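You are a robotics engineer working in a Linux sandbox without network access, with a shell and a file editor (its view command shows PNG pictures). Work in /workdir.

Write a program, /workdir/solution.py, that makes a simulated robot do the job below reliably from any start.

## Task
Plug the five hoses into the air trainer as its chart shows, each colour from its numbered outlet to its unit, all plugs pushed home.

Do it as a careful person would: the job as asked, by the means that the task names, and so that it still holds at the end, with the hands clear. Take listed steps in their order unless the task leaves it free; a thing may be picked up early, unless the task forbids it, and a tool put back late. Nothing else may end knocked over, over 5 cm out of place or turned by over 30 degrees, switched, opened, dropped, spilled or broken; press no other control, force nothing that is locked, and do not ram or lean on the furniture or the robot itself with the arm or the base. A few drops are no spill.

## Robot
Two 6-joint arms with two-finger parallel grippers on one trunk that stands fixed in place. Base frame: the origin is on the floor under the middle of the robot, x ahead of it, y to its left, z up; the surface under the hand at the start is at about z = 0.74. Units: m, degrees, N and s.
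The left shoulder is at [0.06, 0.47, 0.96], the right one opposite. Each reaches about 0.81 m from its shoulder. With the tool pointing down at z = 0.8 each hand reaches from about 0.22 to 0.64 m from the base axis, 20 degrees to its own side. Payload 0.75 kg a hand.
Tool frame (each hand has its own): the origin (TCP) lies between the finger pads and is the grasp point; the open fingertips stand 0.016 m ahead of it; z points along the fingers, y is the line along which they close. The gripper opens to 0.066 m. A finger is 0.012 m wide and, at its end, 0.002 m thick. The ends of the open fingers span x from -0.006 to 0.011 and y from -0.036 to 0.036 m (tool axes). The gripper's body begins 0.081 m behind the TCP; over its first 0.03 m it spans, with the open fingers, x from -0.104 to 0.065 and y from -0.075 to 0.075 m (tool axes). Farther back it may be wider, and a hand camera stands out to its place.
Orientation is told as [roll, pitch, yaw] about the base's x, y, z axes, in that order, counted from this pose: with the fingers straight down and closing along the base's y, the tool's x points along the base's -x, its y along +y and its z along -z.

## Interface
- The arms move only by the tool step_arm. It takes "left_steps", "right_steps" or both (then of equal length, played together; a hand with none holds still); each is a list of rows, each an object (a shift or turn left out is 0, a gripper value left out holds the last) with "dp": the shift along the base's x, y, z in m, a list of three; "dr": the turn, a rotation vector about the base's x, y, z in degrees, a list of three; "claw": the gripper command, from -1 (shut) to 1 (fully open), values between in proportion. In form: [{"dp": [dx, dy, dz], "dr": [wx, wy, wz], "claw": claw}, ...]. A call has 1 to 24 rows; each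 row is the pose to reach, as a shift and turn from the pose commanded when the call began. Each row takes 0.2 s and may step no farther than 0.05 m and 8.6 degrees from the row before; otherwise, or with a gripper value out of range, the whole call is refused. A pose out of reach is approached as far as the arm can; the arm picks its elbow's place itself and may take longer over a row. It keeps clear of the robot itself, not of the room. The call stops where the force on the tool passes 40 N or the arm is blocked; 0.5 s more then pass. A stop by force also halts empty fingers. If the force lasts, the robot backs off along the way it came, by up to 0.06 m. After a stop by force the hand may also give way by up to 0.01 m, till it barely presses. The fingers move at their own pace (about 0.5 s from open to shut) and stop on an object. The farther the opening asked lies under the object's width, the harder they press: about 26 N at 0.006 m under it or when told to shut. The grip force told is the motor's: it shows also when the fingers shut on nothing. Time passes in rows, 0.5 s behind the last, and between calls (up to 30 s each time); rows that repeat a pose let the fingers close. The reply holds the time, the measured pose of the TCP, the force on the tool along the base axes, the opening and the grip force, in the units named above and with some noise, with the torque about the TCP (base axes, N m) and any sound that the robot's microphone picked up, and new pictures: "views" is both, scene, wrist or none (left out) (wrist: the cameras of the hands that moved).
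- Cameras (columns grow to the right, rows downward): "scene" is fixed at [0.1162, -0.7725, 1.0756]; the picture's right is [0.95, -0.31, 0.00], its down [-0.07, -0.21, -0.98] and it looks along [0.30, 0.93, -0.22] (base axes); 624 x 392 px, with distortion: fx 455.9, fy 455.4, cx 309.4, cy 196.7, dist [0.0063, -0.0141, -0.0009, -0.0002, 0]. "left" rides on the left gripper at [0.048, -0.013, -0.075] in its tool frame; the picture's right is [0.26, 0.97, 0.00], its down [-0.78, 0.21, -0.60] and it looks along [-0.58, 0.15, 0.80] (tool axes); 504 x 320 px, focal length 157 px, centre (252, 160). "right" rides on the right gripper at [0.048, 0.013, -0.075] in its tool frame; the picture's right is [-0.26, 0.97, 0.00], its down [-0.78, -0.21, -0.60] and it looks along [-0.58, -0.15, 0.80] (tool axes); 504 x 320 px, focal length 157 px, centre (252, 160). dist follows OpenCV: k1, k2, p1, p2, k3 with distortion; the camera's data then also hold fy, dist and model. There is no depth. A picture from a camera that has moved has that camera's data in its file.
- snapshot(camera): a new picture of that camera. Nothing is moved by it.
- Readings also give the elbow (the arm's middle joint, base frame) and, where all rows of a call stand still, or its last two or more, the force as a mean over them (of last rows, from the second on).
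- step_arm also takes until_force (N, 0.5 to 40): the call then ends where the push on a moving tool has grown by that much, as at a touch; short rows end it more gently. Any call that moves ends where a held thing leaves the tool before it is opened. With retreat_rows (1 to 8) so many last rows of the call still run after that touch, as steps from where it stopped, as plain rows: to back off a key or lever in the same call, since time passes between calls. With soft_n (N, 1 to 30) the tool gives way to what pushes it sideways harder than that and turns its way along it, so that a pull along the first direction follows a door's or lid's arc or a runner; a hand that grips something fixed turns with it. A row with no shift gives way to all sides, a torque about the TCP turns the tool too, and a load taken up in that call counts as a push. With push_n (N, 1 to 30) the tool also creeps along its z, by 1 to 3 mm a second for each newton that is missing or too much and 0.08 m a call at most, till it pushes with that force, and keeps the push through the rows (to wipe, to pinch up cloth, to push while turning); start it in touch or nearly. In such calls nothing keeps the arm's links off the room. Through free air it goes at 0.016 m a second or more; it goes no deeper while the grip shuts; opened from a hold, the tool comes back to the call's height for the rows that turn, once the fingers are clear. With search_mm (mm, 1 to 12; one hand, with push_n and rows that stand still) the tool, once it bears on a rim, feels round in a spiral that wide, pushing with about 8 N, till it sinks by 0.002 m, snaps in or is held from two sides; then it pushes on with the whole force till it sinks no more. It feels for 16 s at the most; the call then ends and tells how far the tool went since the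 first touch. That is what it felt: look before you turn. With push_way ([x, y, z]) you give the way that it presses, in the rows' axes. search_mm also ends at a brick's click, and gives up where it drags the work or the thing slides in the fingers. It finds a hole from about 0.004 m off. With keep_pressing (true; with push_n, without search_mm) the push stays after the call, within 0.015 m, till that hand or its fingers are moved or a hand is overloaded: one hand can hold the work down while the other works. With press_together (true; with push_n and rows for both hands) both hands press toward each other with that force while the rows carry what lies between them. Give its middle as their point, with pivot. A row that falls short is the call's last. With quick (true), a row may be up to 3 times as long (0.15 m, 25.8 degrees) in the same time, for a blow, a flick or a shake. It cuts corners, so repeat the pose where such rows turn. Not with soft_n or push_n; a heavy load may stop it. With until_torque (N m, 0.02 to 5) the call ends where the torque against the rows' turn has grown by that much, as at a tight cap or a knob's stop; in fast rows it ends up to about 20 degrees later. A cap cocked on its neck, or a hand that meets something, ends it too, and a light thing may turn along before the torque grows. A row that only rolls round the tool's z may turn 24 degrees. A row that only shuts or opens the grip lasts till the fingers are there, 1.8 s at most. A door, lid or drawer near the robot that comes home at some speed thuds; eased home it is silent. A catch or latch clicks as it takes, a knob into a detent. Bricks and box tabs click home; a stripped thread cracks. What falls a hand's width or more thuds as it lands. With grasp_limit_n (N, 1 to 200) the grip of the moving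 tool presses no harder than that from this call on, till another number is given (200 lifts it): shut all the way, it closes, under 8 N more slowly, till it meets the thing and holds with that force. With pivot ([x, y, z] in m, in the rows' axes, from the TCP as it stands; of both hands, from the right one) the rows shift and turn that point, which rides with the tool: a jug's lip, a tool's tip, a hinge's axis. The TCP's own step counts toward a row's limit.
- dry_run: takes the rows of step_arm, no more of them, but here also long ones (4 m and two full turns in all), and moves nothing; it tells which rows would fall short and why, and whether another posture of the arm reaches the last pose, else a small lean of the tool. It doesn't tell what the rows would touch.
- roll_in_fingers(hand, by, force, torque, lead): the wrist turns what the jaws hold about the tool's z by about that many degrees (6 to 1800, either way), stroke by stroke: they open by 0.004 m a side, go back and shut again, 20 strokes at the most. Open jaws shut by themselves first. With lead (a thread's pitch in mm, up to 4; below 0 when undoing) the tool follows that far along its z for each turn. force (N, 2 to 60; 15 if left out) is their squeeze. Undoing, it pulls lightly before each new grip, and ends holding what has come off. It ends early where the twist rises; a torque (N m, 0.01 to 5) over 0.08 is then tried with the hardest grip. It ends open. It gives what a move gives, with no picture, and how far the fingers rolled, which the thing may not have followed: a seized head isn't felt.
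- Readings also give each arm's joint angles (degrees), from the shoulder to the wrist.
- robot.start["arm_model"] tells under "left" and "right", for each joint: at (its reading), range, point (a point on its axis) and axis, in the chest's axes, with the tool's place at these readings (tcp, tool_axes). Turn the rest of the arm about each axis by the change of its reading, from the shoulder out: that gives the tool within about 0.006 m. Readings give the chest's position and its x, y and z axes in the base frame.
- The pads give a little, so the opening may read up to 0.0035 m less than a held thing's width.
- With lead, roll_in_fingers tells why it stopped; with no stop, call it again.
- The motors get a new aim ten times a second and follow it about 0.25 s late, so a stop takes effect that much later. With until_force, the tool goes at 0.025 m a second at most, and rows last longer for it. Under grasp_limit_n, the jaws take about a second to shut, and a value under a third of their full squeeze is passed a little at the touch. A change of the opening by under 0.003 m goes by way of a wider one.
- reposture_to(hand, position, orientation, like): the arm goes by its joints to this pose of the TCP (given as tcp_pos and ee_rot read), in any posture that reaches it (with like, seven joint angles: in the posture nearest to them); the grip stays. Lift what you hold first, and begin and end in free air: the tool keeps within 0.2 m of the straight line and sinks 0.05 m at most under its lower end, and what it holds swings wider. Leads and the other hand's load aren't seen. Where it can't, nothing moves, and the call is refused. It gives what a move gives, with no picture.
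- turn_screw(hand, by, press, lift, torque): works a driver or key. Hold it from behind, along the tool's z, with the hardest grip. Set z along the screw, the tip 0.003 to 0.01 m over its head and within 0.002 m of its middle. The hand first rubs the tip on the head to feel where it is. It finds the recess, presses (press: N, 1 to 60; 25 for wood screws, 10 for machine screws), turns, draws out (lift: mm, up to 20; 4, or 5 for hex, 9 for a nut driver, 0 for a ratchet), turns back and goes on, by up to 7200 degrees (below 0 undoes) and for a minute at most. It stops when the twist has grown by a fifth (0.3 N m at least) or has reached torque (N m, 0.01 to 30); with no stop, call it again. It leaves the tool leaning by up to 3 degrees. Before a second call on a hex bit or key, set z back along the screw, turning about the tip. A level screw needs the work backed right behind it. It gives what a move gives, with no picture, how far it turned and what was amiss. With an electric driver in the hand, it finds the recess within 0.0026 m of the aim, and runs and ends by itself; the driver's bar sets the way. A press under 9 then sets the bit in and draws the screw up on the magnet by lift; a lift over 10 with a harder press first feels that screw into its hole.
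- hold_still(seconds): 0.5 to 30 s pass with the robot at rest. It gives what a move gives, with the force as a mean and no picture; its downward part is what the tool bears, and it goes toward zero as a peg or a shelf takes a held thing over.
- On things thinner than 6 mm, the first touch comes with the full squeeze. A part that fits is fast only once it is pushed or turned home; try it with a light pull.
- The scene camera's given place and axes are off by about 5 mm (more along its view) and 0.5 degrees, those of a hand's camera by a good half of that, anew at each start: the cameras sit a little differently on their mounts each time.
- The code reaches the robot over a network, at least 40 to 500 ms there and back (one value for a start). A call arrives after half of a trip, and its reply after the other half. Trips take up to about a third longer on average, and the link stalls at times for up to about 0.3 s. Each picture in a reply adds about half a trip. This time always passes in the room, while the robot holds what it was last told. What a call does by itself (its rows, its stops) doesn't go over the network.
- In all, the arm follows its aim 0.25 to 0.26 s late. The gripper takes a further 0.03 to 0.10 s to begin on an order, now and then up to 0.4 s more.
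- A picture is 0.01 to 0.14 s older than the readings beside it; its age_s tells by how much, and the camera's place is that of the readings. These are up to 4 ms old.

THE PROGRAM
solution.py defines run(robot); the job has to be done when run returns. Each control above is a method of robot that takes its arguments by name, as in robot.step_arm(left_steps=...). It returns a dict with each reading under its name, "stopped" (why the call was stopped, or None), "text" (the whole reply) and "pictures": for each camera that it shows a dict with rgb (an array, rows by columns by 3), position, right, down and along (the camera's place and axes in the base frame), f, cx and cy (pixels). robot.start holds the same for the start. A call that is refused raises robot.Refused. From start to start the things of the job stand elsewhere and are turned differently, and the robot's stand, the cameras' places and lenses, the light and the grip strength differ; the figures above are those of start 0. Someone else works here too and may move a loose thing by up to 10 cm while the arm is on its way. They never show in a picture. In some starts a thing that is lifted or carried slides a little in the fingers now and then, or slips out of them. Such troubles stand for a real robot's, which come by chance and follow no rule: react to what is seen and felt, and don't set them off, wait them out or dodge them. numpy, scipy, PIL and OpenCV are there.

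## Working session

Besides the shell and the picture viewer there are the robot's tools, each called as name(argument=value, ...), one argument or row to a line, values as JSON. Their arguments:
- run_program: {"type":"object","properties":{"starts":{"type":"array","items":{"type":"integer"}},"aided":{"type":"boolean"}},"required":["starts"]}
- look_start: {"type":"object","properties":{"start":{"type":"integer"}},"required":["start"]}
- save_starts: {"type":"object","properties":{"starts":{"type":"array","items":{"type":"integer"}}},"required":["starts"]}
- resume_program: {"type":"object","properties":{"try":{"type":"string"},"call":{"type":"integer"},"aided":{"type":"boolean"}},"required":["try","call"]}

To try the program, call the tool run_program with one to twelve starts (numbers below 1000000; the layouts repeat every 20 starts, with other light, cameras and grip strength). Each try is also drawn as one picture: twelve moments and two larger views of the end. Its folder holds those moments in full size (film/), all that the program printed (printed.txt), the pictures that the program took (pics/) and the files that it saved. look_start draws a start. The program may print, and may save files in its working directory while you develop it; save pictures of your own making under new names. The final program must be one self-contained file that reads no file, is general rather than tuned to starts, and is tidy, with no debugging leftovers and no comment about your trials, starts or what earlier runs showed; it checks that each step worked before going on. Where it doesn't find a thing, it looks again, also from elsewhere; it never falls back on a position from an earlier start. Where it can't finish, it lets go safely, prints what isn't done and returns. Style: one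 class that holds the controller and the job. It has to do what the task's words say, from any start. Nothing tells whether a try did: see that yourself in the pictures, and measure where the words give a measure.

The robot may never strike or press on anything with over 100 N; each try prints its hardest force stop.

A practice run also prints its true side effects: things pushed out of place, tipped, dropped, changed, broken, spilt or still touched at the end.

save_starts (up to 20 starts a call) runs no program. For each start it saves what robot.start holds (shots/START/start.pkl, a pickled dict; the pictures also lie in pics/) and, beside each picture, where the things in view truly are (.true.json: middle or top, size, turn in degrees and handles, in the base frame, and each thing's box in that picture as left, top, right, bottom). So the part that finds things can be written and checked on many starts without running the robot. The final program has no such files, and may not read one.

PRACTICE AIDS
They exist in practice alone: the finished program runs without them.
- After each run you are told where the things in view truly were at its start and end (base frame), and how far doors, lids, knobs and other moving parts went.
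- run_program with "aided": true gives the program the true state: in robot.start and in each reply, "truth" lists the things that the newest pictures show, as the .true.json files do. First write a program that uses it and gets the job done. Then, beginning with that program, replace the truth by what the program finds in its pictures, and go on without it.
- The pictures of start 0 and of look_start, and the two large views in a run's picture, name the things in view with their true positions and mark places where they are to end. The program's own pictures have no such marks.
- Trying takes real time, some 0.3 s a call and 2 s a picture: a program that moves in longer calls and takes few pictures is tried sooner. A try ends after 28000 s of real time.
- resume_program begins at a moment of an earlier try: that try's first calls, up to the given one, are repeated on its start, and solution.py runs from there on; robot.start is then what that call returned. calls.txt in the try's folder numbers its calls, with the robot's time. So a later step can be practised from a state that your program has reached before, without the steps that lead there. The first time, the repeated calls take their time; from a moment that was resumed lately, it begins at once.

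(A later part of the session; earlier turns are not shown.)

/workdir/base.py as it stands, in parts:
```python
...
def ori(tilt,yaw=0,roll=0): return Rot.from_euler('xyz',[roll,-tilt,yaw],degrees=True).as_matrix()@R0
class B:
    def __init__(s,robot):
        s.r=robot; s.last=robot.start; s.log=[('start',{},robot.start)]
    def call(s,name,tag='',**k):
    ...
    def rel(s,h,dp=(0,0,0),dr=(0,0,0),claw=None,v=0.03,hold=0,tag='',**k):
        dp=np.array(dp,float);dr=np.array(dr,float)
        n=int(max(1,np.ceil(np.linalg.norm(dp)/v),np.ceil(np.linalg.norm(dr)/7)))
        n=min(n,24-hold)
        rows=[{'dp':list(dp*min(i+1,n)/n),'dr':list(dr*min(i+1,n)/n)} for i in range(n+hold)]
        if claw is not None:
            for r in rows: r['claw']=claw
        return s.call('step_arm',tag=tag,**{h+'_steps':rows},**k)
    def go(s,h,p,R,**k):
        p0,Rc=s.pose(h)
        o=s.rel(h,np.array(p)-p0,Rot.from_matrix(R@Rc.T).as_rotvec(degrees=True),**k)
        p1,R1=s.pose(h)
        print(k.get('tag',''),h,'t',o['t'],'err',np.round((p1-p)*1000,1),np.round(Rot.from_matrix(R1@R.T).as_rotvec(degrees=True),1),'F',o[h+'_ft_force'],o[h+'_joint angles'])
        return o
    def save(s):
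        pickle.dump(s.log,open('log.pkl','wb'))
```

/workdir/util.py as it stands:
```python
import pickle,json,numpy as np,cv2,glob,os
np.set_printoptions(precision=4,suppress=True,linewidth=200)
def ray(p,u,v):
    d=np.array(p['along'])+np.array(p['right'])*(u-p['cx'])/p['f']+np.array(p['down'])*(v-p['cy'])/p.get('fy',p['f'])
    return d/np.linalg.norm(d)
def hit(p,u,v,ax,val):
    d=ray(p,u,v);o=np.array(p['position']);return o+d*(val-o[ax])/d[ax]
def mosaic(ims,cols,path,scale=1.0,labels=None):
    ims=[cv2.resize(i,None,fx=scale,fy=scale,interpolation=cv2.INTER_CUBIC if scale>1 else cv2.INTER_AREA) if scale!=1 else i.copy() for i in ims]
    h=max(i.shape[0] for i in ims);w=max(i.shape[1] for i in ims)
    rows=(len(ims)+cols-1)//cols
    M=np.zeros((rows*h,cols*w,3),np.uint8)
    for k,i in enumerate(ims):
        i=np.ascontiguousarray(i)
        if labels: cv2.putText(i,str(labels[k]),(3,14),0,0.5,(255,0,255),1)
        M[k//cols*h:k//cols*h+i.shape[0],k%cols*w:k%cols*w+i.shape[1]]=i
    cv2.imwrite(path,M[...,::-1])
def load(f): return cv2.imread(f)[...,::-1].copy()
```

View /workdir/tmp/a.png

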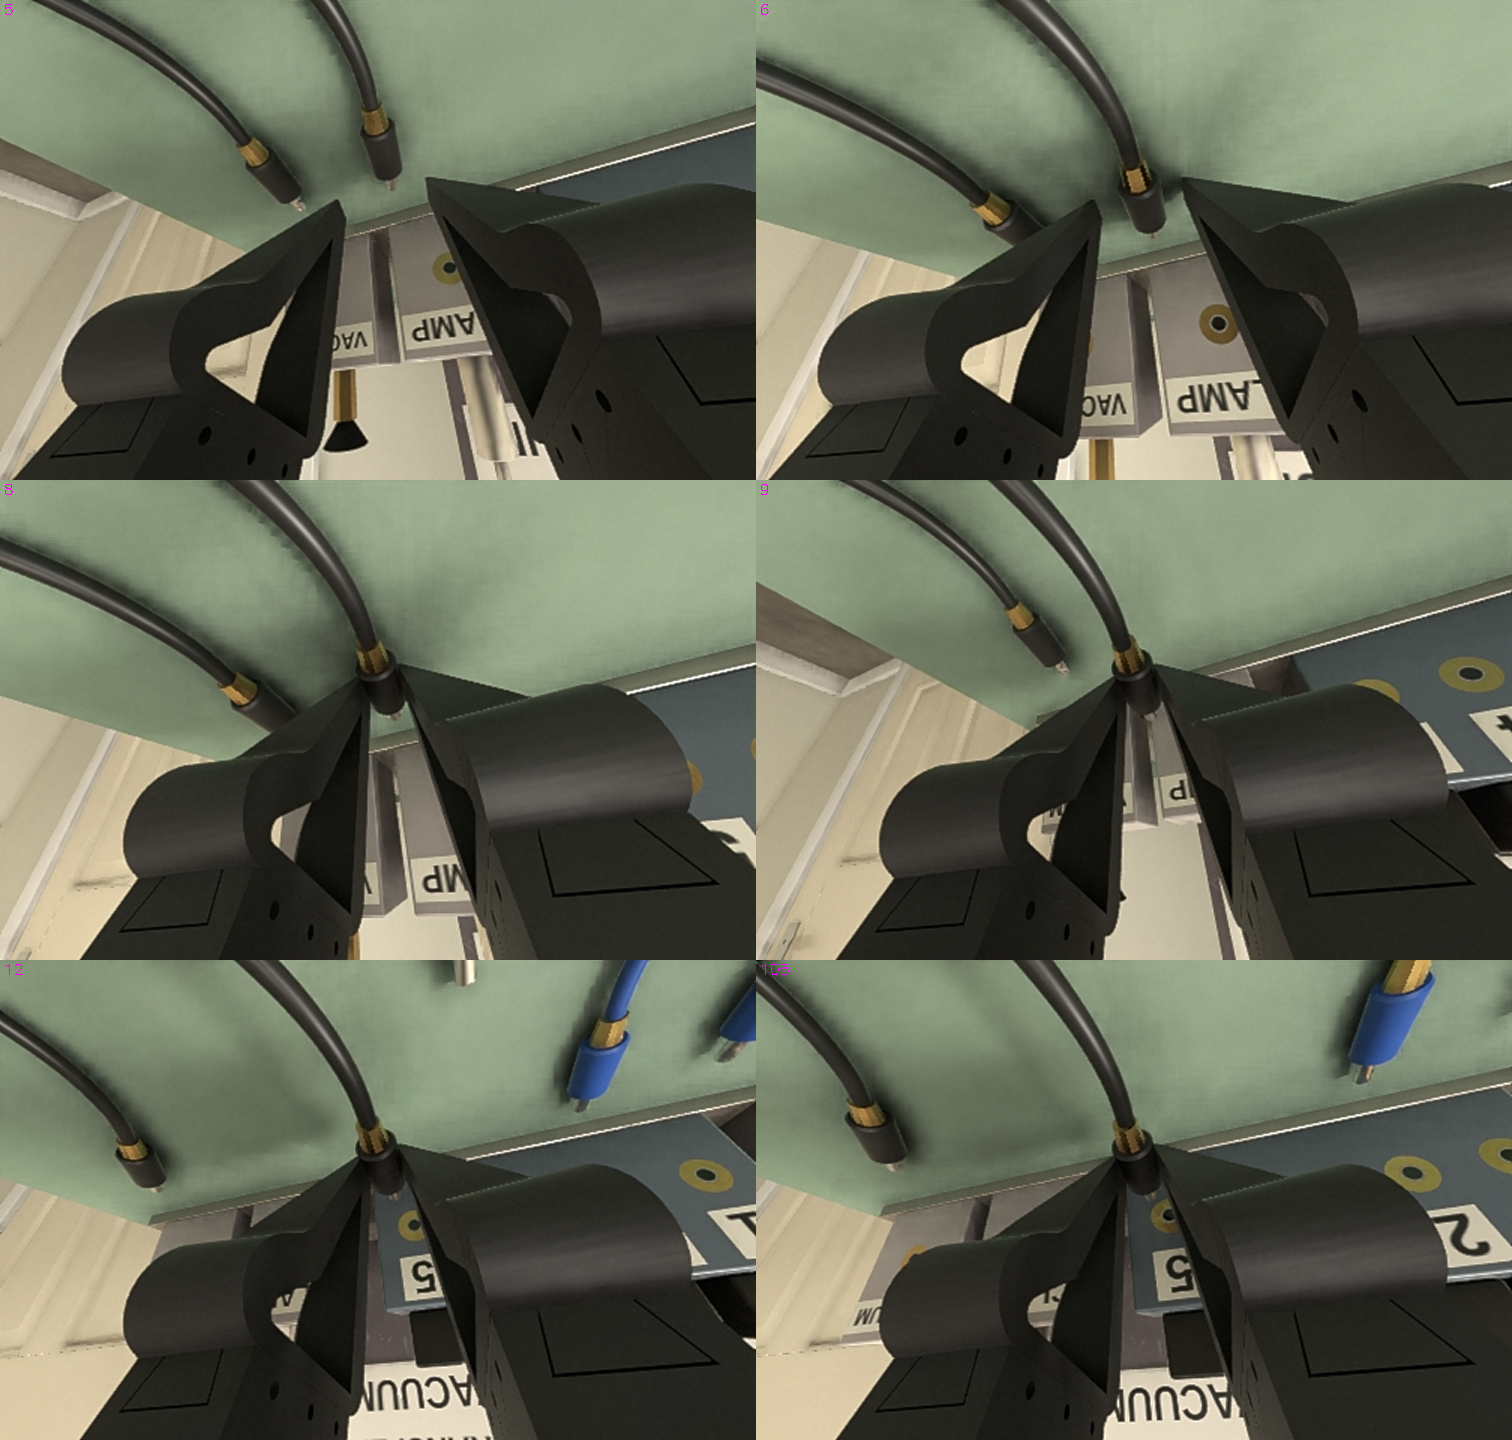

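```bash
cd /workdir; cat > kin.py <<'E'
from util import *
from scipy.spatial.transform import Rotation as Rot
R0=np.diag([-1.,1,-1])
IDX=[0,1,3,4,5,6]
class Kin:
    def __init__(s,start,h):
        m=start['arm_model'][h];s.h=h
        s.at=np.radians(m['at'])[IDX];c=np.array(start['chest position'])
        s.pt=np.array(m['point'])[IDX]+c;s.ax=np.array(m['axis'])[IDX];s.ax/=np.linalg.norm(s.ax,axis=1)[:,None]
        s.p=np.array(m['tcp'])+c;s.R=Rot.from_matrix(np.array(m['tool_axes']).T).as_matrix()
    def fk(s,q):
        R=np.eye(3);t=np.zeros(3);A=[];P=[]
        for a,p,M in zip(s.ax,s.pt,Rot.from_rotvec(s.ax*(q-s.at)[:,None]).as_matrix()):
            A.append(R@a);P.append(R@p+t);t=t+R@(p-M@p);R=R@M
        p=R@s.p+t;A=np.array(A)
        return p,R@s.R,np.vstack([np.cross(A,p-np.array(P)).T,A.T])
    def ik(s,p,R,q):
        q=q.copy()
        for i in range(8):
            a,B,J=s.fk(q);q+=np.linalg.solve(J.T@J+1e-6*np.eye(6),J.T@np.r_[p-a,Rot.from_matrix(R@B.T).as_rotvec()])
        return q
    def pose(s,o): return np.array(o[s.h+'_tcp_pos']),Rot.from_euler('xyz',o[s.h+'_ee_rot'],degrees=True).as_matrix()@R0
    def q(s,o): return np.radians(o[s.h+'_joint angles'])[IDX]
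E
cat > fr.py <<'E'
from kin import *
np.set_printoptions(precision=2,formatter={'float':lambda x:f'{x:6.2f}'})
L=pickle.load(open('runs/004_start0/log.pkl','rb'))
K=Kin(L[0][2],'right');pc,Rc=K.pose(L[0][2]);qp=K.q(L[0][2])
for i,(t,k,o) in enumerate(L[1:]):
    if 'right_steps' not in k: continue
    r=k['right_steps'][-1];pc=pc+r['dp'];Rc=Rot.from_rotvec(r['dr'],degrees=True).as_matrix()@Rc
    p,R=K.pose(o)
    if o['stopped']: pc[2]=p[2]
    q=K.ik(p,R,K.q(o));qc=K.ik(pc,Rc,q);J=K.fk(q)[2]
    tau=J.T@np.r_[o['right_ft_force'],o['right_ft_torque']]
    if i<14 or i%2: print(i,np.degrees(q-qp),np.degrees(qc-q),-tau,np.abs(np.degrees(q-K.q(o))).max().round(2))
    qp=q
E
python3 fr.py
```

```text
1 [ -8.95   7.96  30.68 -29.12 -52.95  24.44] [ -0.08   1.21  -0.59  -0.48   0.12   0.38] [ -0.20   0.45   0.38  -0.03   0.06  -0.03] 0.08
2 [ -0.59   9.97   0.22  -8.68  -7.73   9.22] [ -0.19   1.09  -1.30   0.57   0.43  -0.39] [ -0.27   0.34   0.05  -0.09  -0.06  -0.04] 0.12
3 [ -0.14   0.08  -0.61   1.19   0.16  -0.94] [ -0.16   0.83  -1.14   0.28   0.36  -0.08] [  0.38  -0.10  -0.84  -0.02  -0.41   0.01] 0.22
4 [ -0.05  -0.02  -0.03  -0.52  -0.07   0.47] [ -0.08   0.60  -0.95   0.53   0.35  -0.25] [ -0.07   0.31   0.13  -0.03  -0.06  -0.03] 0.11
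5 [ -0.02   4.44   0.03  -5.72  -3.68   6.73] [ -0.07   0.41  -1.05   1.52   0.78  -1.57] [ -0.33   2.07   1.50   0.16   0.41  -0.02] 0.09
6 [ -0.04  -0.02  -0.01   0.26   0.00  -0.27] [ -0.03   0.13  -1.02   1.61   0.99  -1.70] [ -0.04   0.50   1.24   0.14   0.55  -0.03] 0.1
7 [  0.09  -0.01  -0.07   0.34   0.31  -0.42] [ -0.12   0.14  -0.95   1.27   0.68  -1.28] [ -0.28   0.03   0.22  -0.02   0.23   0.00] 0.06
8 [ -0.03  -6.32   0.04   7.71   5.80  -9.00] [ -0.09  -0.59  -1.25   1.08   0.71  -0.99] [ -0.12  -0.92  -0.20  -0.05   0.21   0.00] 0.06
9 [  7.18   7.39 -14.33   4.43   3.65  -5.91] [  0.10   0.88  -1.78   0.43   0.79  -0.37] [  0.02  -0.24  -1.25  -0.14  -0.59  -0.00] 0.1
10 [  0.11   1.24  -0.34  -0.42   0.00   0.45] [  0.28   0.90  -1.88   0.43   0.96  -0.37] [  0.40  -0.04  -0.91  -0.04  -0.62  -0.03] 0.12
11 [  0.26   0.04  -0.14  -0.08   0.04  -0.01] [  0.21   0.90  -1.84   0.49   1.07  -0.34] [  0.40   0.01  -0.90  -0.03  -0.56   0.00] 0.07
12 [  0.10   0.14  -0.33  -0.01   0.08   0.04] [  0.23   0.93  -1.84   0.58   1.17  -0.38] [  0.37   0.14  -1.03  -0.04  -0.61   0.02] 0.12
13 [  0.03   0.15  -0.20   0.03   0.05  -0.01] [  0.32   0.94  -1.97   0.63   1.31  -0.36] [  0.21   0.48  -0.62  -0.02  -0.43   0.01] 0.12
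15 [  0.05   0.20  -0.48   0.33   0.26  -0.11] [  0.27   0.90  -1.80   0.41   1.12  -0.30] [ -0.06   0.27  -0.75  -0.09  -0.40   0.02] 0.05
17 [  0.01  -0.04  -0.06   0.08   0.04  -0.00] [  0.32   1.11  -2.14   0.61   1.30  -0.35] [  0.15  -0.31  -1.37  -0.15  -0.64   0.01] 0.16
19 [  0.13   0.25  -0.40   0.09   0.14  -0.09] [  0.23   0.96  -1.85   0.53   1.16  -0.32] [  0.38  -0.25  -1.21  -0.05  -0.63   0.02] 0.07
21 [  0.21   0.25  -0.38   0.20   0.24  -0.18] [  0.21   0.92  -1.93   0.46   1.17  -0.24] [  0.61  -0.46  -1.19  -0.02  -0.62   0.02] 0.05
23 [ -0.03   0.01  -0.06   0.19   0.05  -0.19] [ -0.03   0.57  -1.25   0.31   0.79  -0.24] [  0.43  -0.25  -0.20   0.07  -0.12   0.01] 0.05
25 [ -0.06  -0.02   0.39  -0.09  -0.27   0.04] [ -0.19   0.20  -1.13   0.38   0.86  -0.42] [  0.16   0.32   0.81   0.13   0.29  -0.02] 0.16
27 [ -0.16   0.03   0.37   0.01  -0.16  -0.03] [ -0.07  -0.09  -1.12   0.20   0.79  -0.28] [ -0.44  -0.22   0.72  -0.06   0.49  -0.03] 0.11
29 [  0.01  -0.06   0.28  -0.17  -0.14   0.12] [ -0.22  -0.38  -1.02   0.26   0.71  -0.43] [ -0.24  -0.24   0.92   0.07   0.56   0.01] 0.17
31 [ -0.05  -0.06   0.18  -0.19  -0.25   0.15] [ -0.15  -0.71  -0.89   0.27   0.78  -0.43] [ -0.43   0.03   1.36   0.05   0.80  -0.03] 0.16
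33 [  0.00  -0.02  -0.00   0.02   0.02  -0.02] [  0.15  -0.31  -1.71   0.34   1.18  -0.25] [  0.14  -0.82  -0.16   0.02   0.15  -0.00] 0.09
35 [  0.13  -0.04  -0.21  -0.02   0.24   0.06] [  0.26   0.12  -1.93   0.46   1.15  -0.28] [  0.30  -0.52  -0.85  -0.03  -0.34   0.01] 0.06
37 [  0.05  -0.01  -0.41   0.02   0.11   0.07] [  0.32   0.45  -1.89   0.55   1.24  -0.35] [ -0.18  -0.30  -0.60  -0.09  -0.17   0.03] 0.13
39 [  0.20   0.05  -0.42   0.26   0.26  -0.22] [  0.23   0.76  -1.88   0.42   1.15  -0.22] [  0.60  -0.88  -1.53  -0.03  -0.69   0.06] 0.05
41 [  0.17   0.25  -0.42  -0.07   0.14   0.06] [  0.22   0.85  -1.85   0.61   1.20  -0.34] [  0.49  -0.53  -1.47  -0.05  -0.73   0.03] 0.1
43 [  0.02  -0.01   0.02   0.08   0.17  -0.13] [  0.23   0.50  -1.86   0.59   1.27  -0.44] [  0.25  -0.76  -0.99  -0.08  -0.37   0.02] 0.09
45 [  0.00  -0.05  -0.00   0.03   0.05  -0.04] [  0.23   0.17  -1.76   0.51   1.16  -0.36] [  0.38  -0.58  -1.22  -0.06  -0.53   0.00] 0.08
47 [ -0.01  -0.03   0.01   0.13   0.14  -0.11] [  0.23  -0.19  -1.67   0.46   1.10  -0.31] [ -0.21  -1.05  -0.64  -0.15   0.01  -0.01] 0.03
49 [ -0.03  -0.12   0.14   0.12   0.05  -0.20] [  0.25  -0.39  -1.86   0.54   1.37  -0.39] [ -0.14  -1.61  -0.93  -0.13  -0.03   0.04] 0.15
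51 [  0.05   0.07  -0.21   0.13   0.35  -0.10] [  0.18  -0.79  -1.70   0.55   1.11  -0.54] [ -0.15  -0.99  -0.41  -0.04   0.14   0.03] 0.12
53 [ -0.01  -0.00  -0.06   0.04   0.06  -0.06] [  0.21  -0.41  -1.59   0.23   0.78  -0.11] [ -0.24  -0.62  -0.18  -0.10   0.06  -0.01] 0.08
55 [  0.03  -0.02  -0.00  -0.21  -0.21   0.17] [  0.18  -0.02  -1.55   0.30   0.82  -0.14] [ -0.20  -0.33  -0.07  -0.06   0.01   0.01] 0.11
57 [  0.01  -0.00  -0.01  -0.11  -0.11   0.08] [  0.19   0.33  -1.55   0.27   0.86   0.01] [  0.18  -0.37  -0.21  -0.03  -0.10  -0.02] 0.13
59 [  0.01   0.03  -0.06  -0.21  -0.24   0.34] [  0.16   0.63  -1.38   0.36   0.79  -0.22] [  0.14   0.09  -0.05   0.01  -0.12  -0.00] 0.06
61 [  0.01   0.08   0.12  -0.12  -0.16   0.16] [  0.17   0.87  -1.39   0.19   0.70  -0.01] [ -0.09   0.30  -0.28  -0.07  -0.28  -0.01] 0.06
63 [ -0.00   0.01   0.00  -0.01  -0.01   0.01] [  0.17   0.51  -1.43   0.43   1.04  -0.31] [ -0.20  -0.02  -0.06  -0.05   0.05  -0.01] 0.06
65 [ -0.01   0.02  -0.12   0.18   0.21  -0.18] [  0.17   0.20  -1.45   0.52   1.16  -0.40] [  0.29   0.02   0.22   0.13   0.14   0.04] 0.06
67 [  0.00  -0.01  -0.00   0.01   0.01  -0.01] [  0.17  -0.18  -1.50   0.54   1.26  -0.37] [  0.39  -0.41   0.17   0.15   0.19   0.05] 0.05
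69 [  0.02  -0.02   0.02  -0.04   0.11   0.05] [  0.15  -0.46  -1.59   0.57   1.24  -0.53] [ -0.18  -1.04  -0.58  -0.09   0.06   0.03] 0.1
71 [  0.01  -0.07   0.01   0.03   0.05  -0.03] [  0.12  -0.72  -1.57   0.62   1.26  -0.57] [ -0.38  -0.57   0.28  -0.01   0.43   0.03] 0.09
73 [  0.03  -0.02  -0.12  -0.01  -0.03  -0.10] [ -0.12  -0.38  -1.91   0.45   1.25  -0.39] [ -0.05  -1.41  -1.20  -0.15  -0.26   0.02] 0.09
75 [ -0.20  -0.05  -0.32   0.13   0.16  -0.30] [ -0.11  -0.01  -1.78   0.35   1.12  -0.24] [ -0.09  -0.25  -0.50  -0.06  -0.17   0.02] 0.07
77 [ -0.14  -0.03  -0.04   0.02  -0.21  -0.17] [ -0.08   0.31  -2.07   0.40   1.29  -0.32] [ -0.42  -0.91  -1.10  -0.21  -0.30   0.03] 0.14
79 [ -0.09  -0.01  -0.26   0.02   0.17  -0.18] [ -0.14   0.62  -2.02   0.43   1.16  -0.37] [  0.17  -0.82  -1.37  -0.13  -0.58  -0.00] 0.14
81 [ -0.08   0.02  -0.44   0.13   0.26  -0.21] [ -0.23   0.89  -1.89   0.40   1.08  -0.39] [  0.42  -0.21  -1.11  -0.02  -0.62   0.02] 0.06
83 [ -0.00   0.01   0.00  -0.01  -0.01   0.01] [  0.05   0.56  -1.27   0.18   0.93   0.12] [  0.33  -0.02  -0.35   0.04  -0.25   0.00] 0.04
85 [  0.08  -0.02   0.35   0.00  -0.00   0.18] [  0.24   0.28  -1.22   0.15   0.84  -0.04] [ -0.32   0.33   1.05   0.04   0.54  -0.03] 0.09
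87 [  0.13   0.02   0.32  -0.14  -0.07   0.24] [  0.23  -0.05  -1.06   0.17   0.81  -0.03] [  0.05   0.27   1.06   0.07   0.51  -0.03] 0.12
89 [  0.13   0.02   0.41  -0.18  -0.14   0.30] [  0.24  -0.30  -1.22   0.22   0.86  -0.10] [ -0.47  -0.02   1.23   0.02   0.78  -0.01] 0.16
91 [  0.18  -0.04   0.44  -0.14  -0.20   0.31] [  0.25  -0.59  -1.17   0.12   0.87  -0.00] [  0.06  -0.58   0.97   0.07   0.70  -0.05] 0.14
93 [  0.03  -0.01  -0.01  -0.15   0.01  -0.04] [ -0.07  -0.26  -1.76   0.48   0.98  -0.47] [ -0.13  -1.11  -0.42  -0.07   0.05   0.03] 0.14
95 [ -0.20   0.03  -0.39   0.19   0.03  -0.44] [ -0.14   0.03  -1.93   0.46   1.11  -0.38] [  0.07  -0.88  -0.67  -0.02  -0.16   0.05] 0.04
97 [ -0.16   0.04  -0.37   0.10   0.14  -0.23] [ -0.11   0.36  -1.83   0.37   1.11  -0.33] [  0.20  -1.03  -1.34  -0.12  -0.48   0.02] 0.1
99 [ -0.09   0.06  -0.34   0.10   0.03  -0.15] [ -0.20   0.70  -1.99   0.47   1.23  -0.51] [  0.17  -0.22  -0.87  -0.09  -0.44   0.01] 0.08
101 [ -0.01   0.18  -0.50   0.18   0.29  -0.24] [ -0.25   0.85  -1.80   0.38   1.03  -0.38] [  0.22  -0.68  -1.55  -0.15  -0.75  -0.02] 0.05
103 [  0.03   0.13   0.85  -0.25  -0.52   0.16] [  0.24   0.84  -1.12   0.34   0.77   0.02] [  0.32   0.36  -0.16   0.10  -0.20   0.02] 0.11
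```

```bash
cd /workdir; cat base.py > solution.py; cat >> solution.py <<'E'
def run(robot):
    b=B(robot)
    try:
        for h,o,s in (('right','left',-1),('left','right',1)):
            b.go(o,[0.33,-s*0.34,1.05],ori(20))
            b.go(h,[0.40,s*0.40,1.15],ori(60,s*15))
            for c in (1,0.2,-0.55):
                b.rel(h,claw=c,hold=3,views='wrist',tag='finger')
            for p,t,y,r in [([0.36,0.05,0.97],30,0,0),([0.42,0.03,0.87],40,0,0),([0.42,0.15,0.85],40,0,0),([0.42,0.25,0.84],25,-20,0),([0.42,0.15,0.80],20,0,0),([0.42,0.02,0.80],20,0,-15),([0.40,0.12,0.84],20,35,0),([0.40,0.12,0.84],20,-35,0),([0.38,0.06,0.90],0,0,0),([0.38,0.2,0.90],0,0,0),([0.33,0.13,0.95],0,0,0)]:
                b.go(h,[p[0],s*p[1],p[2]],ori(t,s*y,s*r),claw=1,views='wrist',hold=1,tag='look')
    finally: b.save()
E
sed -i 's/^        print(k.get/        if s.verbose: print(k.get/; s/s.r=robot;/s.verbose=False; s.r=robot;/' base.py solution.py
```

```text
(no output)
```

run_program(
  starts=[1,3,4,7,8,10,11,13,16,19],
  aided=true,
)

```text
start 1: the program ran to its end; ended at 78 s after 32 calls; force stops 0; side effects: none; picture: runs/005_start1/film.png
truly, at the start (base frame, m): green trainer hose middle [0.328, 0.163, 0.744]; green hose plug middle [0.392, 0.256, 0.747], turned -70.0 degrees; green hose plug middle [0.411, 0.205, 0.747], turned -69.0 degrees; yellow trainer hose middle [0.298, -0.073, 0.744]; yellow hose plug middle [0.363, 0.017, 0.747], turned -70.0 degrees; yellow hose plug middle [0.361, -0.011, 0.747], turned -54.0 degrees; red trainer hose middle [0.312, 0.417, 0.744]; red hose plug middle [0.425, 0.426, 0.747], turned -121.0 degrees; red hose plug middle [0.397, 0.379, 0.747], turned -121.0 degrees; blue trainer hose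 middle [0.282, 0.057, 0.746]; blue hose plug middle [0.373, 0.124, 0.748], turned -88.0 degrees; blue hose plug middle [0.374, 0.072, 0.747], turned -87.0 degrees; black trainer hose middle [0.417, -0.281, 0.738]; black hose plug middle [0.409, -0.17, 0.748], turned -26.0 degrees; black hose plug middle [0.376, -0.211, 0.749], turned 13.0 degrees
truly, at the end (base frame, m): green trainer hose middle [0.328, 0.163, 0.744]; green hose plug middle [0.392, 0.256, 0.747], turned -70.0 degrees; green hose plug middle [0.411, 0.205, 0.747], turned -69.0 degrees; yellow trainer hose middle [0.298, -0.073, 0.744]; yellow hose plug middle [0.363, 0.017, 0.747], turned -70.0 degrees; yellow hose plug middle [0.361, -0.011, 0.747], turned -54.0 degrees; red trainer hose middle [0.312, 0.417, 0.744]; red hose plug middle [0.425, 0.426, 0.747], turned -121.0 degrees; red hose plug middle [0.397, 0.379, 0.747], turned -121.0 degrees; blue trainer hose middle [0.282, 0.057, 0.746]; blue hose plug middle [0.373, 0.124, 0.748], turned -88.0 degrees; blue hose plug middle [0.374, 0.072, 0.747], turned -87.0 degrees; black trainer hose middle [0.417, -0.281, 0.738]; black hose plug middle [0.409, -0.17, 0.748], turned -26.0 degrees; black hose plug middle [0.376, -0.211, 0.749], turned 13.0 degrees; caddy end piece middle [0.435, 0.513, 0.83], turned -90.0 degrees

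start 3: the program ran to its end; ended at 64 s after 32 calls; force stops 0; side effects: none; picture: runs/005_start3/film.png
truly, at the start (base frame, m): green trainer hose middle [0.361, 0.018, 0.749]; green hose plug middle [0.428, 0.105, 0.747], turned -59.0 degrees; green hose plug middle [0.456, 0.059, 0.747], turned -59.0 degrees; yellow trainer hose middle [0.342, -0.205, 0.744]; yellow hose plug middle [0.424, -0.126, 0.747], turned -81.0 degrees; yellow hose plug middle [0.432, -0.179, 0.747], turned -81.0 degrees; red trainer hose middle [0.311, 0.164, 0.744]; red hose plug middle [0.41, 0.219, 0.747], turned -96.0 degrees; red hose plug middle [0.404, 0.165, 0.747], turned -96.0 degrees; blue trainer hose middle [0.317, -0.03, 0.744]; blue hose plug middle [0.427, -0.008, 0.747], turned -114.0 degrees; blue hose plug middle [0.406, -0.057, 0.747], turned -114.0 degrees; black trainer hose middle [0.363, -0.362, 0.744]; black hose plug middle [0.432, -0.272, 0.747], turned -73.0 degrees; black hose plug middle [0.448, -0.324, 0.747], turned -73.0 degrees; caddy end piece middle [0.485, 0.363, 0.83], turned -90.0 degrees
truly, at the end (base frame, m): green trainer hose middle [0.361, 0.018, 0.749]; green hose plug middle [0.428, 0.105, 0.747], turned -59.0 degrees; green hose plug middle [0.456, 0.059, 0.747], turned -59.0 degrees; yellow trainer hose middle [0.342, -0.205, 0.744]; yellow hose plug middle [0.424, -0.126, 0.747], turned -81.0 degrees; yellow hose plug middle [0.432, -0.179, 0.747], turned -81.0 degrees; red trainer hose middle [0.311, 0.164, 0.744]; red hose plug middle [0.41, 0.219, 0.747], turned -96.0 degrees; red hose plug middle [0.404, 0.165, 0.747], turned -96.0 degrees; blue trainer hose middle [0.317, -0.03, 0.744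]; blue hose plug middle [0.427, -0.008, 0.747], turned -114.0 degrees; blue hose plug middle [0.406, -0.057, 0.747], turned -114.0 degrees; black trainer hose middle [0.363, -0.362, 0.744]; black hose plug middle [0.432, -0.272, 0.747], turned -73.0 degrees; black hose plug middle [0.448, -0.324, 0.747], turned -73.0 degrees; caddy end piece middle [0.485, 0.363, 0.83], turned -90.0 degrees

start 4: the program ran to its end; ended at 70 s after 32 calls; force stops 0; side effects: none; picture: runs/005_start4/film.png
truly, at the start (base frame, m): green trainer hose middle [0.338, 0.165, 0.744]; green hose plug middle [0.44, 0.211, 0.747], turned -102.0 degrees; green hose plug middle [0.43, 0.158, 0.747], turned -101.0 degrees; yellow trainer hose middle [0.307, -0.047, 0.747]; yellow hose plug middle [0.421, -0.034, 0.747], turned -118.0 degrees; yellow hose plug middle [0.393, -0.082, 0.747], turned -119.0 degrees; red trainer hose middle [0.253, 0.198, 0.744]; red hose plug middle [0.325, 0.289, 0.747], turned -72.0 degrees; red hose plug middle [0.342, 0.228, 0.747], turned -77.0 degrees; blue trainer hose middle [0.313, 0.006, 0.746]; blue hose plug middle [0.407, 0.068, 0.748], turned -91.0 degrees; blue hose plug middle [0.403, 0.024, 0.748], turned -87.0 degrees; black trainer hose middle [0.311, -0.202, 0.744]; black hose plug middle [0.421, -0.175, 0.747], turned -112.0 degrees; black hose plug middle [0.401, -0.225, 0.747], turned -112.0 degrees; caddy end piece middle [0.435, 0.463, 0.83], turned -90.0 degrees
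truly, at the end (base frame, m): green trainer hose middle [0.338, 0.165, 0.744]; green hose plug middle [0.44, 0.211, 0.747], turned -102.0 degrees; green hose plug middle [0.43, 0.158, 0.747], turned -101.0 degrees; yellow trainer hose middle [0.307, -0.047, 0.747]; yellow hose plug middle [0.421, -0.034, 0.747], turned -118.0 degrees; yellow hose plug middle [0.393, -0.082, 0.747], turned -119.0 degrees; red trainer hose middle [0.253, 0.198, 0.744]; red hose plug middle [0.325, 0.289, 0.747], turned -72.0 degrees; red hose plug middle [0.342, 0.228, 0.747], turned -77.0 degrees; blue trainer hose middle [0.313, 0.006, 0.746]; blue hose plug middle [0.407, 0.068, 0.748], turned -91.0 degrees; blue hose plug middle [0.403, 0.024, 0.748], turned -87.0 degrees; black trainer hose middle [0.311, -0.202, 0.744]; black hose plug middle [0.421, -0.175, 0.747], turned -112.0 degrees; black hose plug middle [0.401, -0.225, 0.747], turned -112.0 degrees; caddy end piece middle [0.435, 0.463, 0.83], turned -90.0 degrees

start 7: the program ran to its end; ended at 71 s after 32 calls; force stops 0; side effects: none; picture: runs/005_start7/film.png
truly, at the start (base frame, m): green trainer hose middle [0.285, 0.094, 0.744]; green hose plug middle [0.397, 0.102, 0.747], turned -121.0 degrees; green hose plug middle [0.369, 0.056, 0.747], turned -121.0 degrees; yellow trainer hose middle [0.26, -0.161, 0.744]; yellow hose plug middle [0.367, -0.127, 0.747], turned -108.0 degrees; yellow hose plug middle [0.351, -0.178, 0.747], turned -107.0 degrees; red trainer hose middle [0.334, 0.181, 0.744]; red hose plug middle [0.439, 0.224, 0.747], turned -103.0 degrees; red hose plug middle [0.427, 0.171, 0.747], turned -103.0 degrees; blue trainer hose middle [0.329, -0.058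, 0.744]; blue hose plug middle [0.439, -0.031, 0.747], turned -111.0 degrees; blue hose plug middle [0.419, -0.081, 0.747], turned -111.0 degrees; black trainer hose middle [0.339, -0.328, 0.744]; black hose plug middle [0.434, -0.267, 0.747], turned -93.0 degrees; black hose plug middle [0.431, -0.321, 0.747], turned -93.0 degrees; caddy end piece middle [0.435, 0.363, 0.83], turned -90.0 degrees
truly, at the end (base frame, m): green trainer hose middle [0.285, 0.094, 0.744]; green hose plug middle [0.397, 0.102, 0.747], turned -121.0 degrees; green hose plug middle [0.369, 0.056, 0.747], turned -121.0 degrees; yellow trainer hose middle [0.26, -0.161, 0.744]; yellow hose plug middle [0.367, -0.127, 0.747], turned -108.0 degrees; yellow hose plug middle [0.351, -0.178, 0.747], turned -107.0 degrees; red trainer hose middle [0.334, 0.181, 0.744]; red hose plug middle [0.439, 0.224, 0.747], turned -103.0 degrees; red hose plug middle [0.427, 0.171, 0.747], turned -103.0 degrees; blue trainer hose middle [0.329, -0.058, 0.744]; blue hose plug middle [0.439, -0.031, 0.747], turned -111.0 degrees; blue hose plug middle [0.419, -0.081, 0.747], turned -111.0 degrees; black trainer hose middle [0.339, -0.328, 0.744]; black hose plug middle [0.434, -0.267, 0.747], turned -93.0 degrees; black hose plug middle [0.431, -0.321, 0.747], turned -93.0 degrees; caddy end piece middle [0.435, 0.363, 0.83], turned -90.0 degrees

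start 8: the program ran to its end; ended at 65 s after 32 calls; force stops 0; side effects: none; picture: runs/005_start8/film.png
truly, at the start (base frame, m): green trainer hose middle [0.279, 0.256, 0.744]; green hose plug middle [0.392, 0.261, 0.747], turned -123.0 degrees; green hose plug middle [0.363, 0.215, 0.747], turned -123.0 degrees; yellow trainer hose middle [0.351, -0.033, 0.747]; yellow hose plug middle [0.432, 0.043, 0.747], turned -67.0 degrees; yellow hose plug middle [0.453, -0.006, 0.747], turned -67.0 degrees; red trainer hose middle [0.363, 0.288, 0.751]; red hose plug middle [0.435, 0.374, 0.747], turned -74.0 degrees; red hose plug middle [0.45, 0.322, 0.747], turned -74.0 degrees; blue trainer hose middle [0.283, 0.024, 0.744]; blue hose plug middle [0.345, 0.119, 0.747], turned -68.0 degrees; blue hose plug middle [0.365, 0.069, 0.747], turned -68.0 degrees; black trainer hose middle [0.319, -0.144, 0.744]; black hose plug middle [0.394, -0.06, 0.747], turned -77.0 degrees; black hose plug middle [0.406, -0.113, 0.747], turned -77.0 degrees
truly, at the end (base frame, m): green trainer hose middle [0.279, 0.256, 0.744]; green hose plug middle [0.392, 0.261, 0.747], turned -123.0 degrees; green hose plug middle [0.363, 0.215, 0.747], turned -123.0 degrees; yellow trainer hose middle [0.351, -0.033, 0.747]; yellow hose plug middle [0.432, 0.043, 0.747], turned -67.0 degrees; yellow hose plug middle [0.453, -0.006, 0.747], turned -67.0 degrees; red trainer hose middle [0.363, 0.288, 0.751]; red hose plug middle [0.435, 0.374, 0.747], turned -74.0 degrees; red hose plug middle [0.45, 0.322, 0.747], turned -74.0 degrees; blue trainer hose middle [0.283, 0.024, 0.744]; blue hose plug middle [0.345, 0.119, 0.747], turned -68.0 degrees;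 blue hose plug middle [0.365, 0.069, 0.747], turned -68.0 degrees; black trainer hose middle [0.319, -0.144, 0.744]; black hose plug middle [0.394, -0.06, 0.747], turned -77.0 degrees; black hose plug middle [0.406, -0.113, 0.747], turned -77.0 degrees; caddy end piece middle [0.435, 0.513, 0.83], turned -90.0 degrees

start 10: the program ran to its end; ended at 64 s after 32 calls; force stops 0; side effects: none; picture: runs/005_start10/film.png
truly, at the start (base frame, m): green trainer hose middle [0.366, 0.281, 0.744]; green hose plug middle [0.462, 0.343, 0.747], turned -90.0 degrees; green hose plug middle [0.457, 0.289, 0.747], turned -92.0 degrees; yellow trainer hose middle [0.272, -0.001, 0.746]; yellow hose plug middle [0.382, 0.02, 0.748], turned 136.0 degrees; yellow hose plug middle [0.351, 0.041, 0.747], turned 126.0 degrees; red trainer hose middle [0.261, 0.269, 0.744]; red hose plug middle [0.335, 0.352, 0.747], turned -75.0 degrees; red hose plug middle [0.323, 0.33, 0.747], turned -57.0 degrees; blue trainer hose middle [0.302, 0.067, 0.747]; blue hose plug middle [0.339, 0.174, 0.748], turned -52.0 degrees; blue hose plug middle [0.367, 0.132, 0.748], turned -52.0 degrees; black trainer hose middle [0.326, -0.088, 0.744]; black hose plug middle [0.432, -0.05, 0.747], turned -106.0 degrees; black hose plug middle [0.417, -0.102, 0.747], turned -106.0 degrees; caddy end piece middle [0.435, 0.563, 0.83], turned -90.0 degrees
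truly, at the end (base frame, m): green trainer hose middle [0.366, 0.281, 0.744]; green hose plug middle [0.462, 0.343, 0.747], turned -90.0 degrees; green hose plug middle [0.457, 0.289, 0.747], turned -92.0 degrees; yellow trainer hose middle [0.272, -0.001, 0.746]; yellow hose plug middle [0.382, 0.02, 0.748], turned 136.0 degrees; yellow hose plug middle [0.351, 0.041, 0.747], turned 126.0 degrees; red trainer hose middle [0.261, 0.269, 0.744]; red hose plug middle [0.335, 0.352, 0.747], turned -75.0 degrees; red hose plug middle [0.323, 0.33, 0.747], turned -57.0 degrees; blue trainer hose middle [0.302, 0.067, 0.747]; blue hose plug middle [0.339, 0.174, 0.748], turned -52.0 degrees; blue hose plug middle [0.367, 0.132, 0.748], turned -52.0 degrees; black trainer hose middle [0.326, -0.088, 0.744]; black hose plug middle [0.432, -0.05, 0.747], turned -106.0 degrees; black hose plug middle [0.417, -0.102, 0.747], turned -106.0 degrees

start 11: the program ran to its end; ended at 79 s after 32 calls; force stops 0; side effects: none; picture: runs/005_start11/film.png
truly, at the start (base frame, m): green trainer hose middle [0.336, 0.104, 0.75]; green hose plug middle [0.446, 0.126, 0.748], turned 132.0 degrees; green hose plug middle [0.418, 0.092, 0.747], turned 96.0 degrees; yellow trainer hose middle [0.301, -0.102, 0.744]; yellow hose plug middle [0.405, -0.056, 0.747], turned -102.0 degrees; yellow hose plug middle [0.394, -0.109, 0.747], turned -102.0 degrees; red trainer hose middle [0.298, 0.219, 0.744]; red hose plug middle [0.385, 0.291, 0.747], turned -85.0 degrees; red hose plug middle [0.385, 0.244, 0.747], turned -80.0 degrees; blue trainer hose middle [0.258, 0.025, 0.744]; blue hose plug middle [0.364, 0.065, 0.747], turned -104.0 degrees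; blue hose plug middle [0.351, 0.013, 0.747], turned -104.0 degrees; black trainer hose middle [0.376, -0.304, 0.744]; black hose plug middle [0.428, -0.204, 0.747], turned -63.0 degrees; black hose plug middle [0.453, -0.252, 0.747], turned -63.0 degrees; caddy end piece middle [0.435, 0.413, 0.83], turned -90.0 degrees
truly, at the end (base frame, m): green trainer hose middle [0.336, 0.104, 0.75]; green hose plug middle [0.446, 0.126, 0.748], turned 132.0 degrees; green hose plug middle [0.418, 0.092, 0.747], turned 96.0 degrees; yellow trainer hose middle [0.301, -0.102, 0.744]; yellow hose plug middle [0.405, -0.056, 0.747], turned -102.0 degrees; yellow hose plug middle [0.394, -0.109, 0.747], turned -102.0 degrees; red trainer hose middle [0.298, 0.219, 0.744]; red hose plug middle [0.385, 0.291, 0.747], turned -85.0 degrees; red hose plug middle [0.385, 0.244, 0.747], turned -80.0 degrees; blue trainer hose middle [0.258, 0.025, 0.744]; blue hose plug middle [0.364, 0.065, 0.747], turned -104.0 degrees; blue hose plug middle [0.351, 0.013, 0.747], turned -104.0 degrees; black trainer hose middle [0.376, -0.304, 0.744]; black hose plug middle [0.428, -0.204, 0.747], turned -63.0 degrees; black hose plug middle [0.453, -0.252, 0.747], turned -63.0 degrees; caddy end piece middle [0.435, 0.413, 0.83], turned -90.0 degrees

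start 13: the program ran to its end; ended at 72 s after 32 calls; force stops 0; side effects: none; picture: runs/005_start13/film.png
truly, at the start (base frame, m): green trainer hose middle [0.343, 0.104, 0.744]; green hose plug middle [0.417, 0.189, 0.747], turned -77.0 degrees; green hose plug middle [0.43, 0.137, 0.747], turned -77.0 degrees; yellow trainer hose middle [0.347, -0.116, 0.747]; yellow hose plug middle [0.385, -0.006, 0.748], turned -54.0 degrees; yellow hose plug middle [0.431, -0.069, 0.748], turned -67.0 degrees; red trainer hose middle [0.365, 0.267, 0.744]; red hose plug middle [0.436, 0.355, 0.747], turned -75.0 degrees; red hose plug middle [0.451, 0.303, 0.747], turned -75.0 degrees; blue trainer hose middle [0.348, -0.003, 0.746]; blue hose plug middle [0.421, 0.086, 0.747], turned -73.0 degrees; blue hose plug middle [0.434, 0.03, 0.748], turned -75.0 degrees; black trainer hose middle [0.293, -0.225, 0.745]; black hose plug middle [0.399, -0.197, 0.748], turned -111.0 degrees; black hose plug middle [0.385, -0.235, 0.747], turned -104.0 degrees
truly, at the end (base frame, m): green trainer hose middle [0.343, 0.104, 0.744]; green hose plug middle [0.417, 0.189, 0.747], turned -77.0 degrees; green hose plug middle [0.43, 0.137, 0.747], turned -77.0 degrees; yellow trainer hose middle [0.347, -0.116, 0.747]; yellow hose plug middle [0.385, -0.006, 0.748], turned -54.0 degrees; yellow hose plug middle [0.431, -0.069, 0.748], turned -67.0 degrees; red trainer hose middle [0.365, 0.267, 0.744]; red hose plug middle [0.436, 0.355, 0.747], turned -75.0 degrees; red hose plug middle [0.451, 0.303, 0.747], turned -75.0 degrees; blue trainer hose middle [0.348, -0.003, 0.746]; blue hose plug middle [0.421, 0.086, 0.747], turned -73.0 degrees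; blue hose plug middle [0.434, 0.03, 0.748], turned -75.0 degrees; black trainer hose middle [0.293, -0.225, 0.745]; black hose plug middle [0.399, -0.197, 0.748], turned -111.0 degrees; black hose plug middle [0.385, -0.235, 0.747], turned -104.0 degrees; caddy end piece middle [0.435, 0.463, 0.83], turned -90.0 degrees

start 16: the program ran to its end; ended at 71 s after 32 calls; force stops 0; side effects: none; picture: runs/005_start16/film.png
truly, at the start (base frame, m): green trainer hose middle [0.404, 0.161, 0.744]; green hose plug middle [0.502, 0.217, 0.747], turned -95.0 degrees; green hose plug middle [0.497, 0.163, 0.747], turned -95.0 degrees; yellow trainer hose middle [0.331, -0.047, 0.744]; yellow hose plug middle [0.438, -0.011, 0.747], turned -107.0 degrees; yellow hose plug middle [0.423, -0.063, 0.747], turned -107.0 degrees; red trainer hose middle [0.37, 0.247, 0.744]; red hose plug middle [0.412, 0.352, 0.747], turned -58.0 degrees; red hose plug middle [0.441, 0.306, 0.747], turned -57.0 degrees; blue trainer hose middle [0.36, 0.048, 0.744]; blue hose plug middle [0.45, 0.116, 0.747], turned -88.0 degrees; blue hose plug middle [0.452, 0.062, 0.747], turned -88.0 degrees; black trainer hose middle [0.371, -0.154, 0.744]; black hose plug middle [0.484, -0.155, 0.747], turned -125.0 degrees; black hose plug middle [0.452, -0.199, 0.747], turned -125.0 degrees
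truly, at the end (base frame, m): green trainer hose middle [0.404, 0.161, 0.744]; green hose plug middle [0.502, 0.217, 0.747], turned -95.0 degrees; green hose plug middle [0.497, 0.163, 0.747], turned -95.0 degrees; yellow trainer hose middle [0.331, -0.047, 0.744]; yellow hose plug middle [0.438, -0.011, 0.747], turned -107.0 degrees; yellow hose plug middle [0.423, -0.063, 0.747], turned -107.0 degrees; red trainer hose middle [0.37, 0.247, 0.744]; red hose plug middle [0.412, 0.352, 0.747], turned -58.0 degrees; red hose plug middle [0.441, 0.306, 0.747], turned -57.0 degrees; blue trainer hose middle [0.36, 0.048, 0.744]; blue hose plug middle [0.45, 0.116, 0.747], turned -88.0 degrees; blue hose plug middle [0.452, 0.062, 0.747], turned -88.0 degrees; black trainer hose middle [0.371, -0.154, 0.744]; black hose plug middle [0.484, -0.155, 0.747], turned -125.0 degrees; black hose plug middle [0.452, -0.199, 0.747], turned -125.0 degrees; caddy end piece middle [0.485, 0.463, 0.83], turned -90.0 degrees

start 19: the program ran to its end; ended at 79 s after 32 calls; force stops 0; side effects: none; picture: runs/005_start19/film.png
truly, at the start (base frame, m): green trainer hose middle [0.386, 0.234, 0.746]; green hose plug middle [0.487, 0.194, 0.747], turned -147.0 degrees; green hose plug middle [0.463, 0.191, 0.747], turned -129.0 degrees; yellow trainer hose middle [0.34, -0.05, 0.744]; yellow hose plug middle [0.437, 0.013, 0.747], turned -91.0 degrees; yellow hose plug middle [0.431, -0.042, 0.747], turned -93.0 degrees; red trainer hose middle [0.3, 0.198, 0.744]; red hose plug middle [0.354, 0.302, 0.747], turned -62.0 degrees; red hose plug middle [0.387, 0.239, 0.747], turned -70.0 degrees; blue trainer hose middle [0.35, 0.037, 0.744];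 blue hose plug middle [0.443, 0.101, 0.747], turned -90.0 degrees; blue hose plug middle [0.443, 0.047, 0.747], turned -92.0 degrees; black trainer hose middle [0.389, -0.265, 0.744]; black hose plug middle [0.442, -0.165, 0.747], turned -63.0 degrees; black hose plug middle [0.466, -0.214, 0.747], turned -63.0 degrees; caddy end piece middle [0.485, 0.463, 0.83], turned -90.0 degrees
truly, at the end (base frame, m): green trainer hose middle [0.386, 0.234, 0.746]; green hose plug middle [0.487, 0.194, 0.747], turned -147.0 degrees; green hose plug middle [0.463, 0.191, 0.747], turned -129.0 degrees; yellow trainer hose middle [0.34, -0.05, 0.744]; yellow hose plug middle [0.437, 0.013, 0.747], turned -91.0 degrees; yellow hose plug middle [0.431, -0.042, 0.747], turned -93.0 degrees; red trainer hose middle [0.3, 0.198, 0.744]; red hose plug middle [0.354, 0.302, 0.747], turned -62.0 degrees; red hose plug middle [0.387, 0.239, 0.747], turned -70.0 degrees; blue trainer hose middle [0.35, 0.037, 0.744]; blue hose plug middle [0.443, 0.101, 0.747], turned -90.0 degrees; blue hose plug middle [0.443, 0.047, 0.747], turned -92.0 degrees; black trainer hose middle [0.389, -0.265, 0.744]; black hose plug middle [0.442, -0.165, 0.747], turned -63.0 degrees; black hose plug middle [0.466, -0.214, 0.747], turned -63.0 degrees; caddy end piece middle [0.485, 0.463, 0.83], turned -90.0 degrees
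```

```bash
cd /workdir; ls runs; df -h . | tail -1
```

```text
002_start1
003_start0
004_start0
005_start1
005_start10
005_start11
005_start13
005_start16
005_start19
005_start3
005_start4
005_start7
005_start8
/dev/vda        252G  1.7G   80G   3% /
```

```bash
cd /workdir; python3 -c "
from util import *
L=pickle.load(open('runs/005_start4/log.pkl','rb'))
ims=[];lab=[]
for i,(t,k,o) in enumerate(L):
    if t=='finger':
        h='left' if 'left_steps' in k else 'right'
        im=o['pictures'][h]['rgb'];ims.append((255*(im/255.)**0.6).astype('u1'));lab.append((i,o[h+'_width']))
mosaic([ims[i] for i in (0,1)],1,'tmp/a.png',2.5,[lab[i] for i in (0,1)])
mosaic([ims[i] for i in (2,3,4,5)],2,'tmp/b.png',1,[lab[i] for i in (2,3,4,5)])
"
```

```text
(no output)
```

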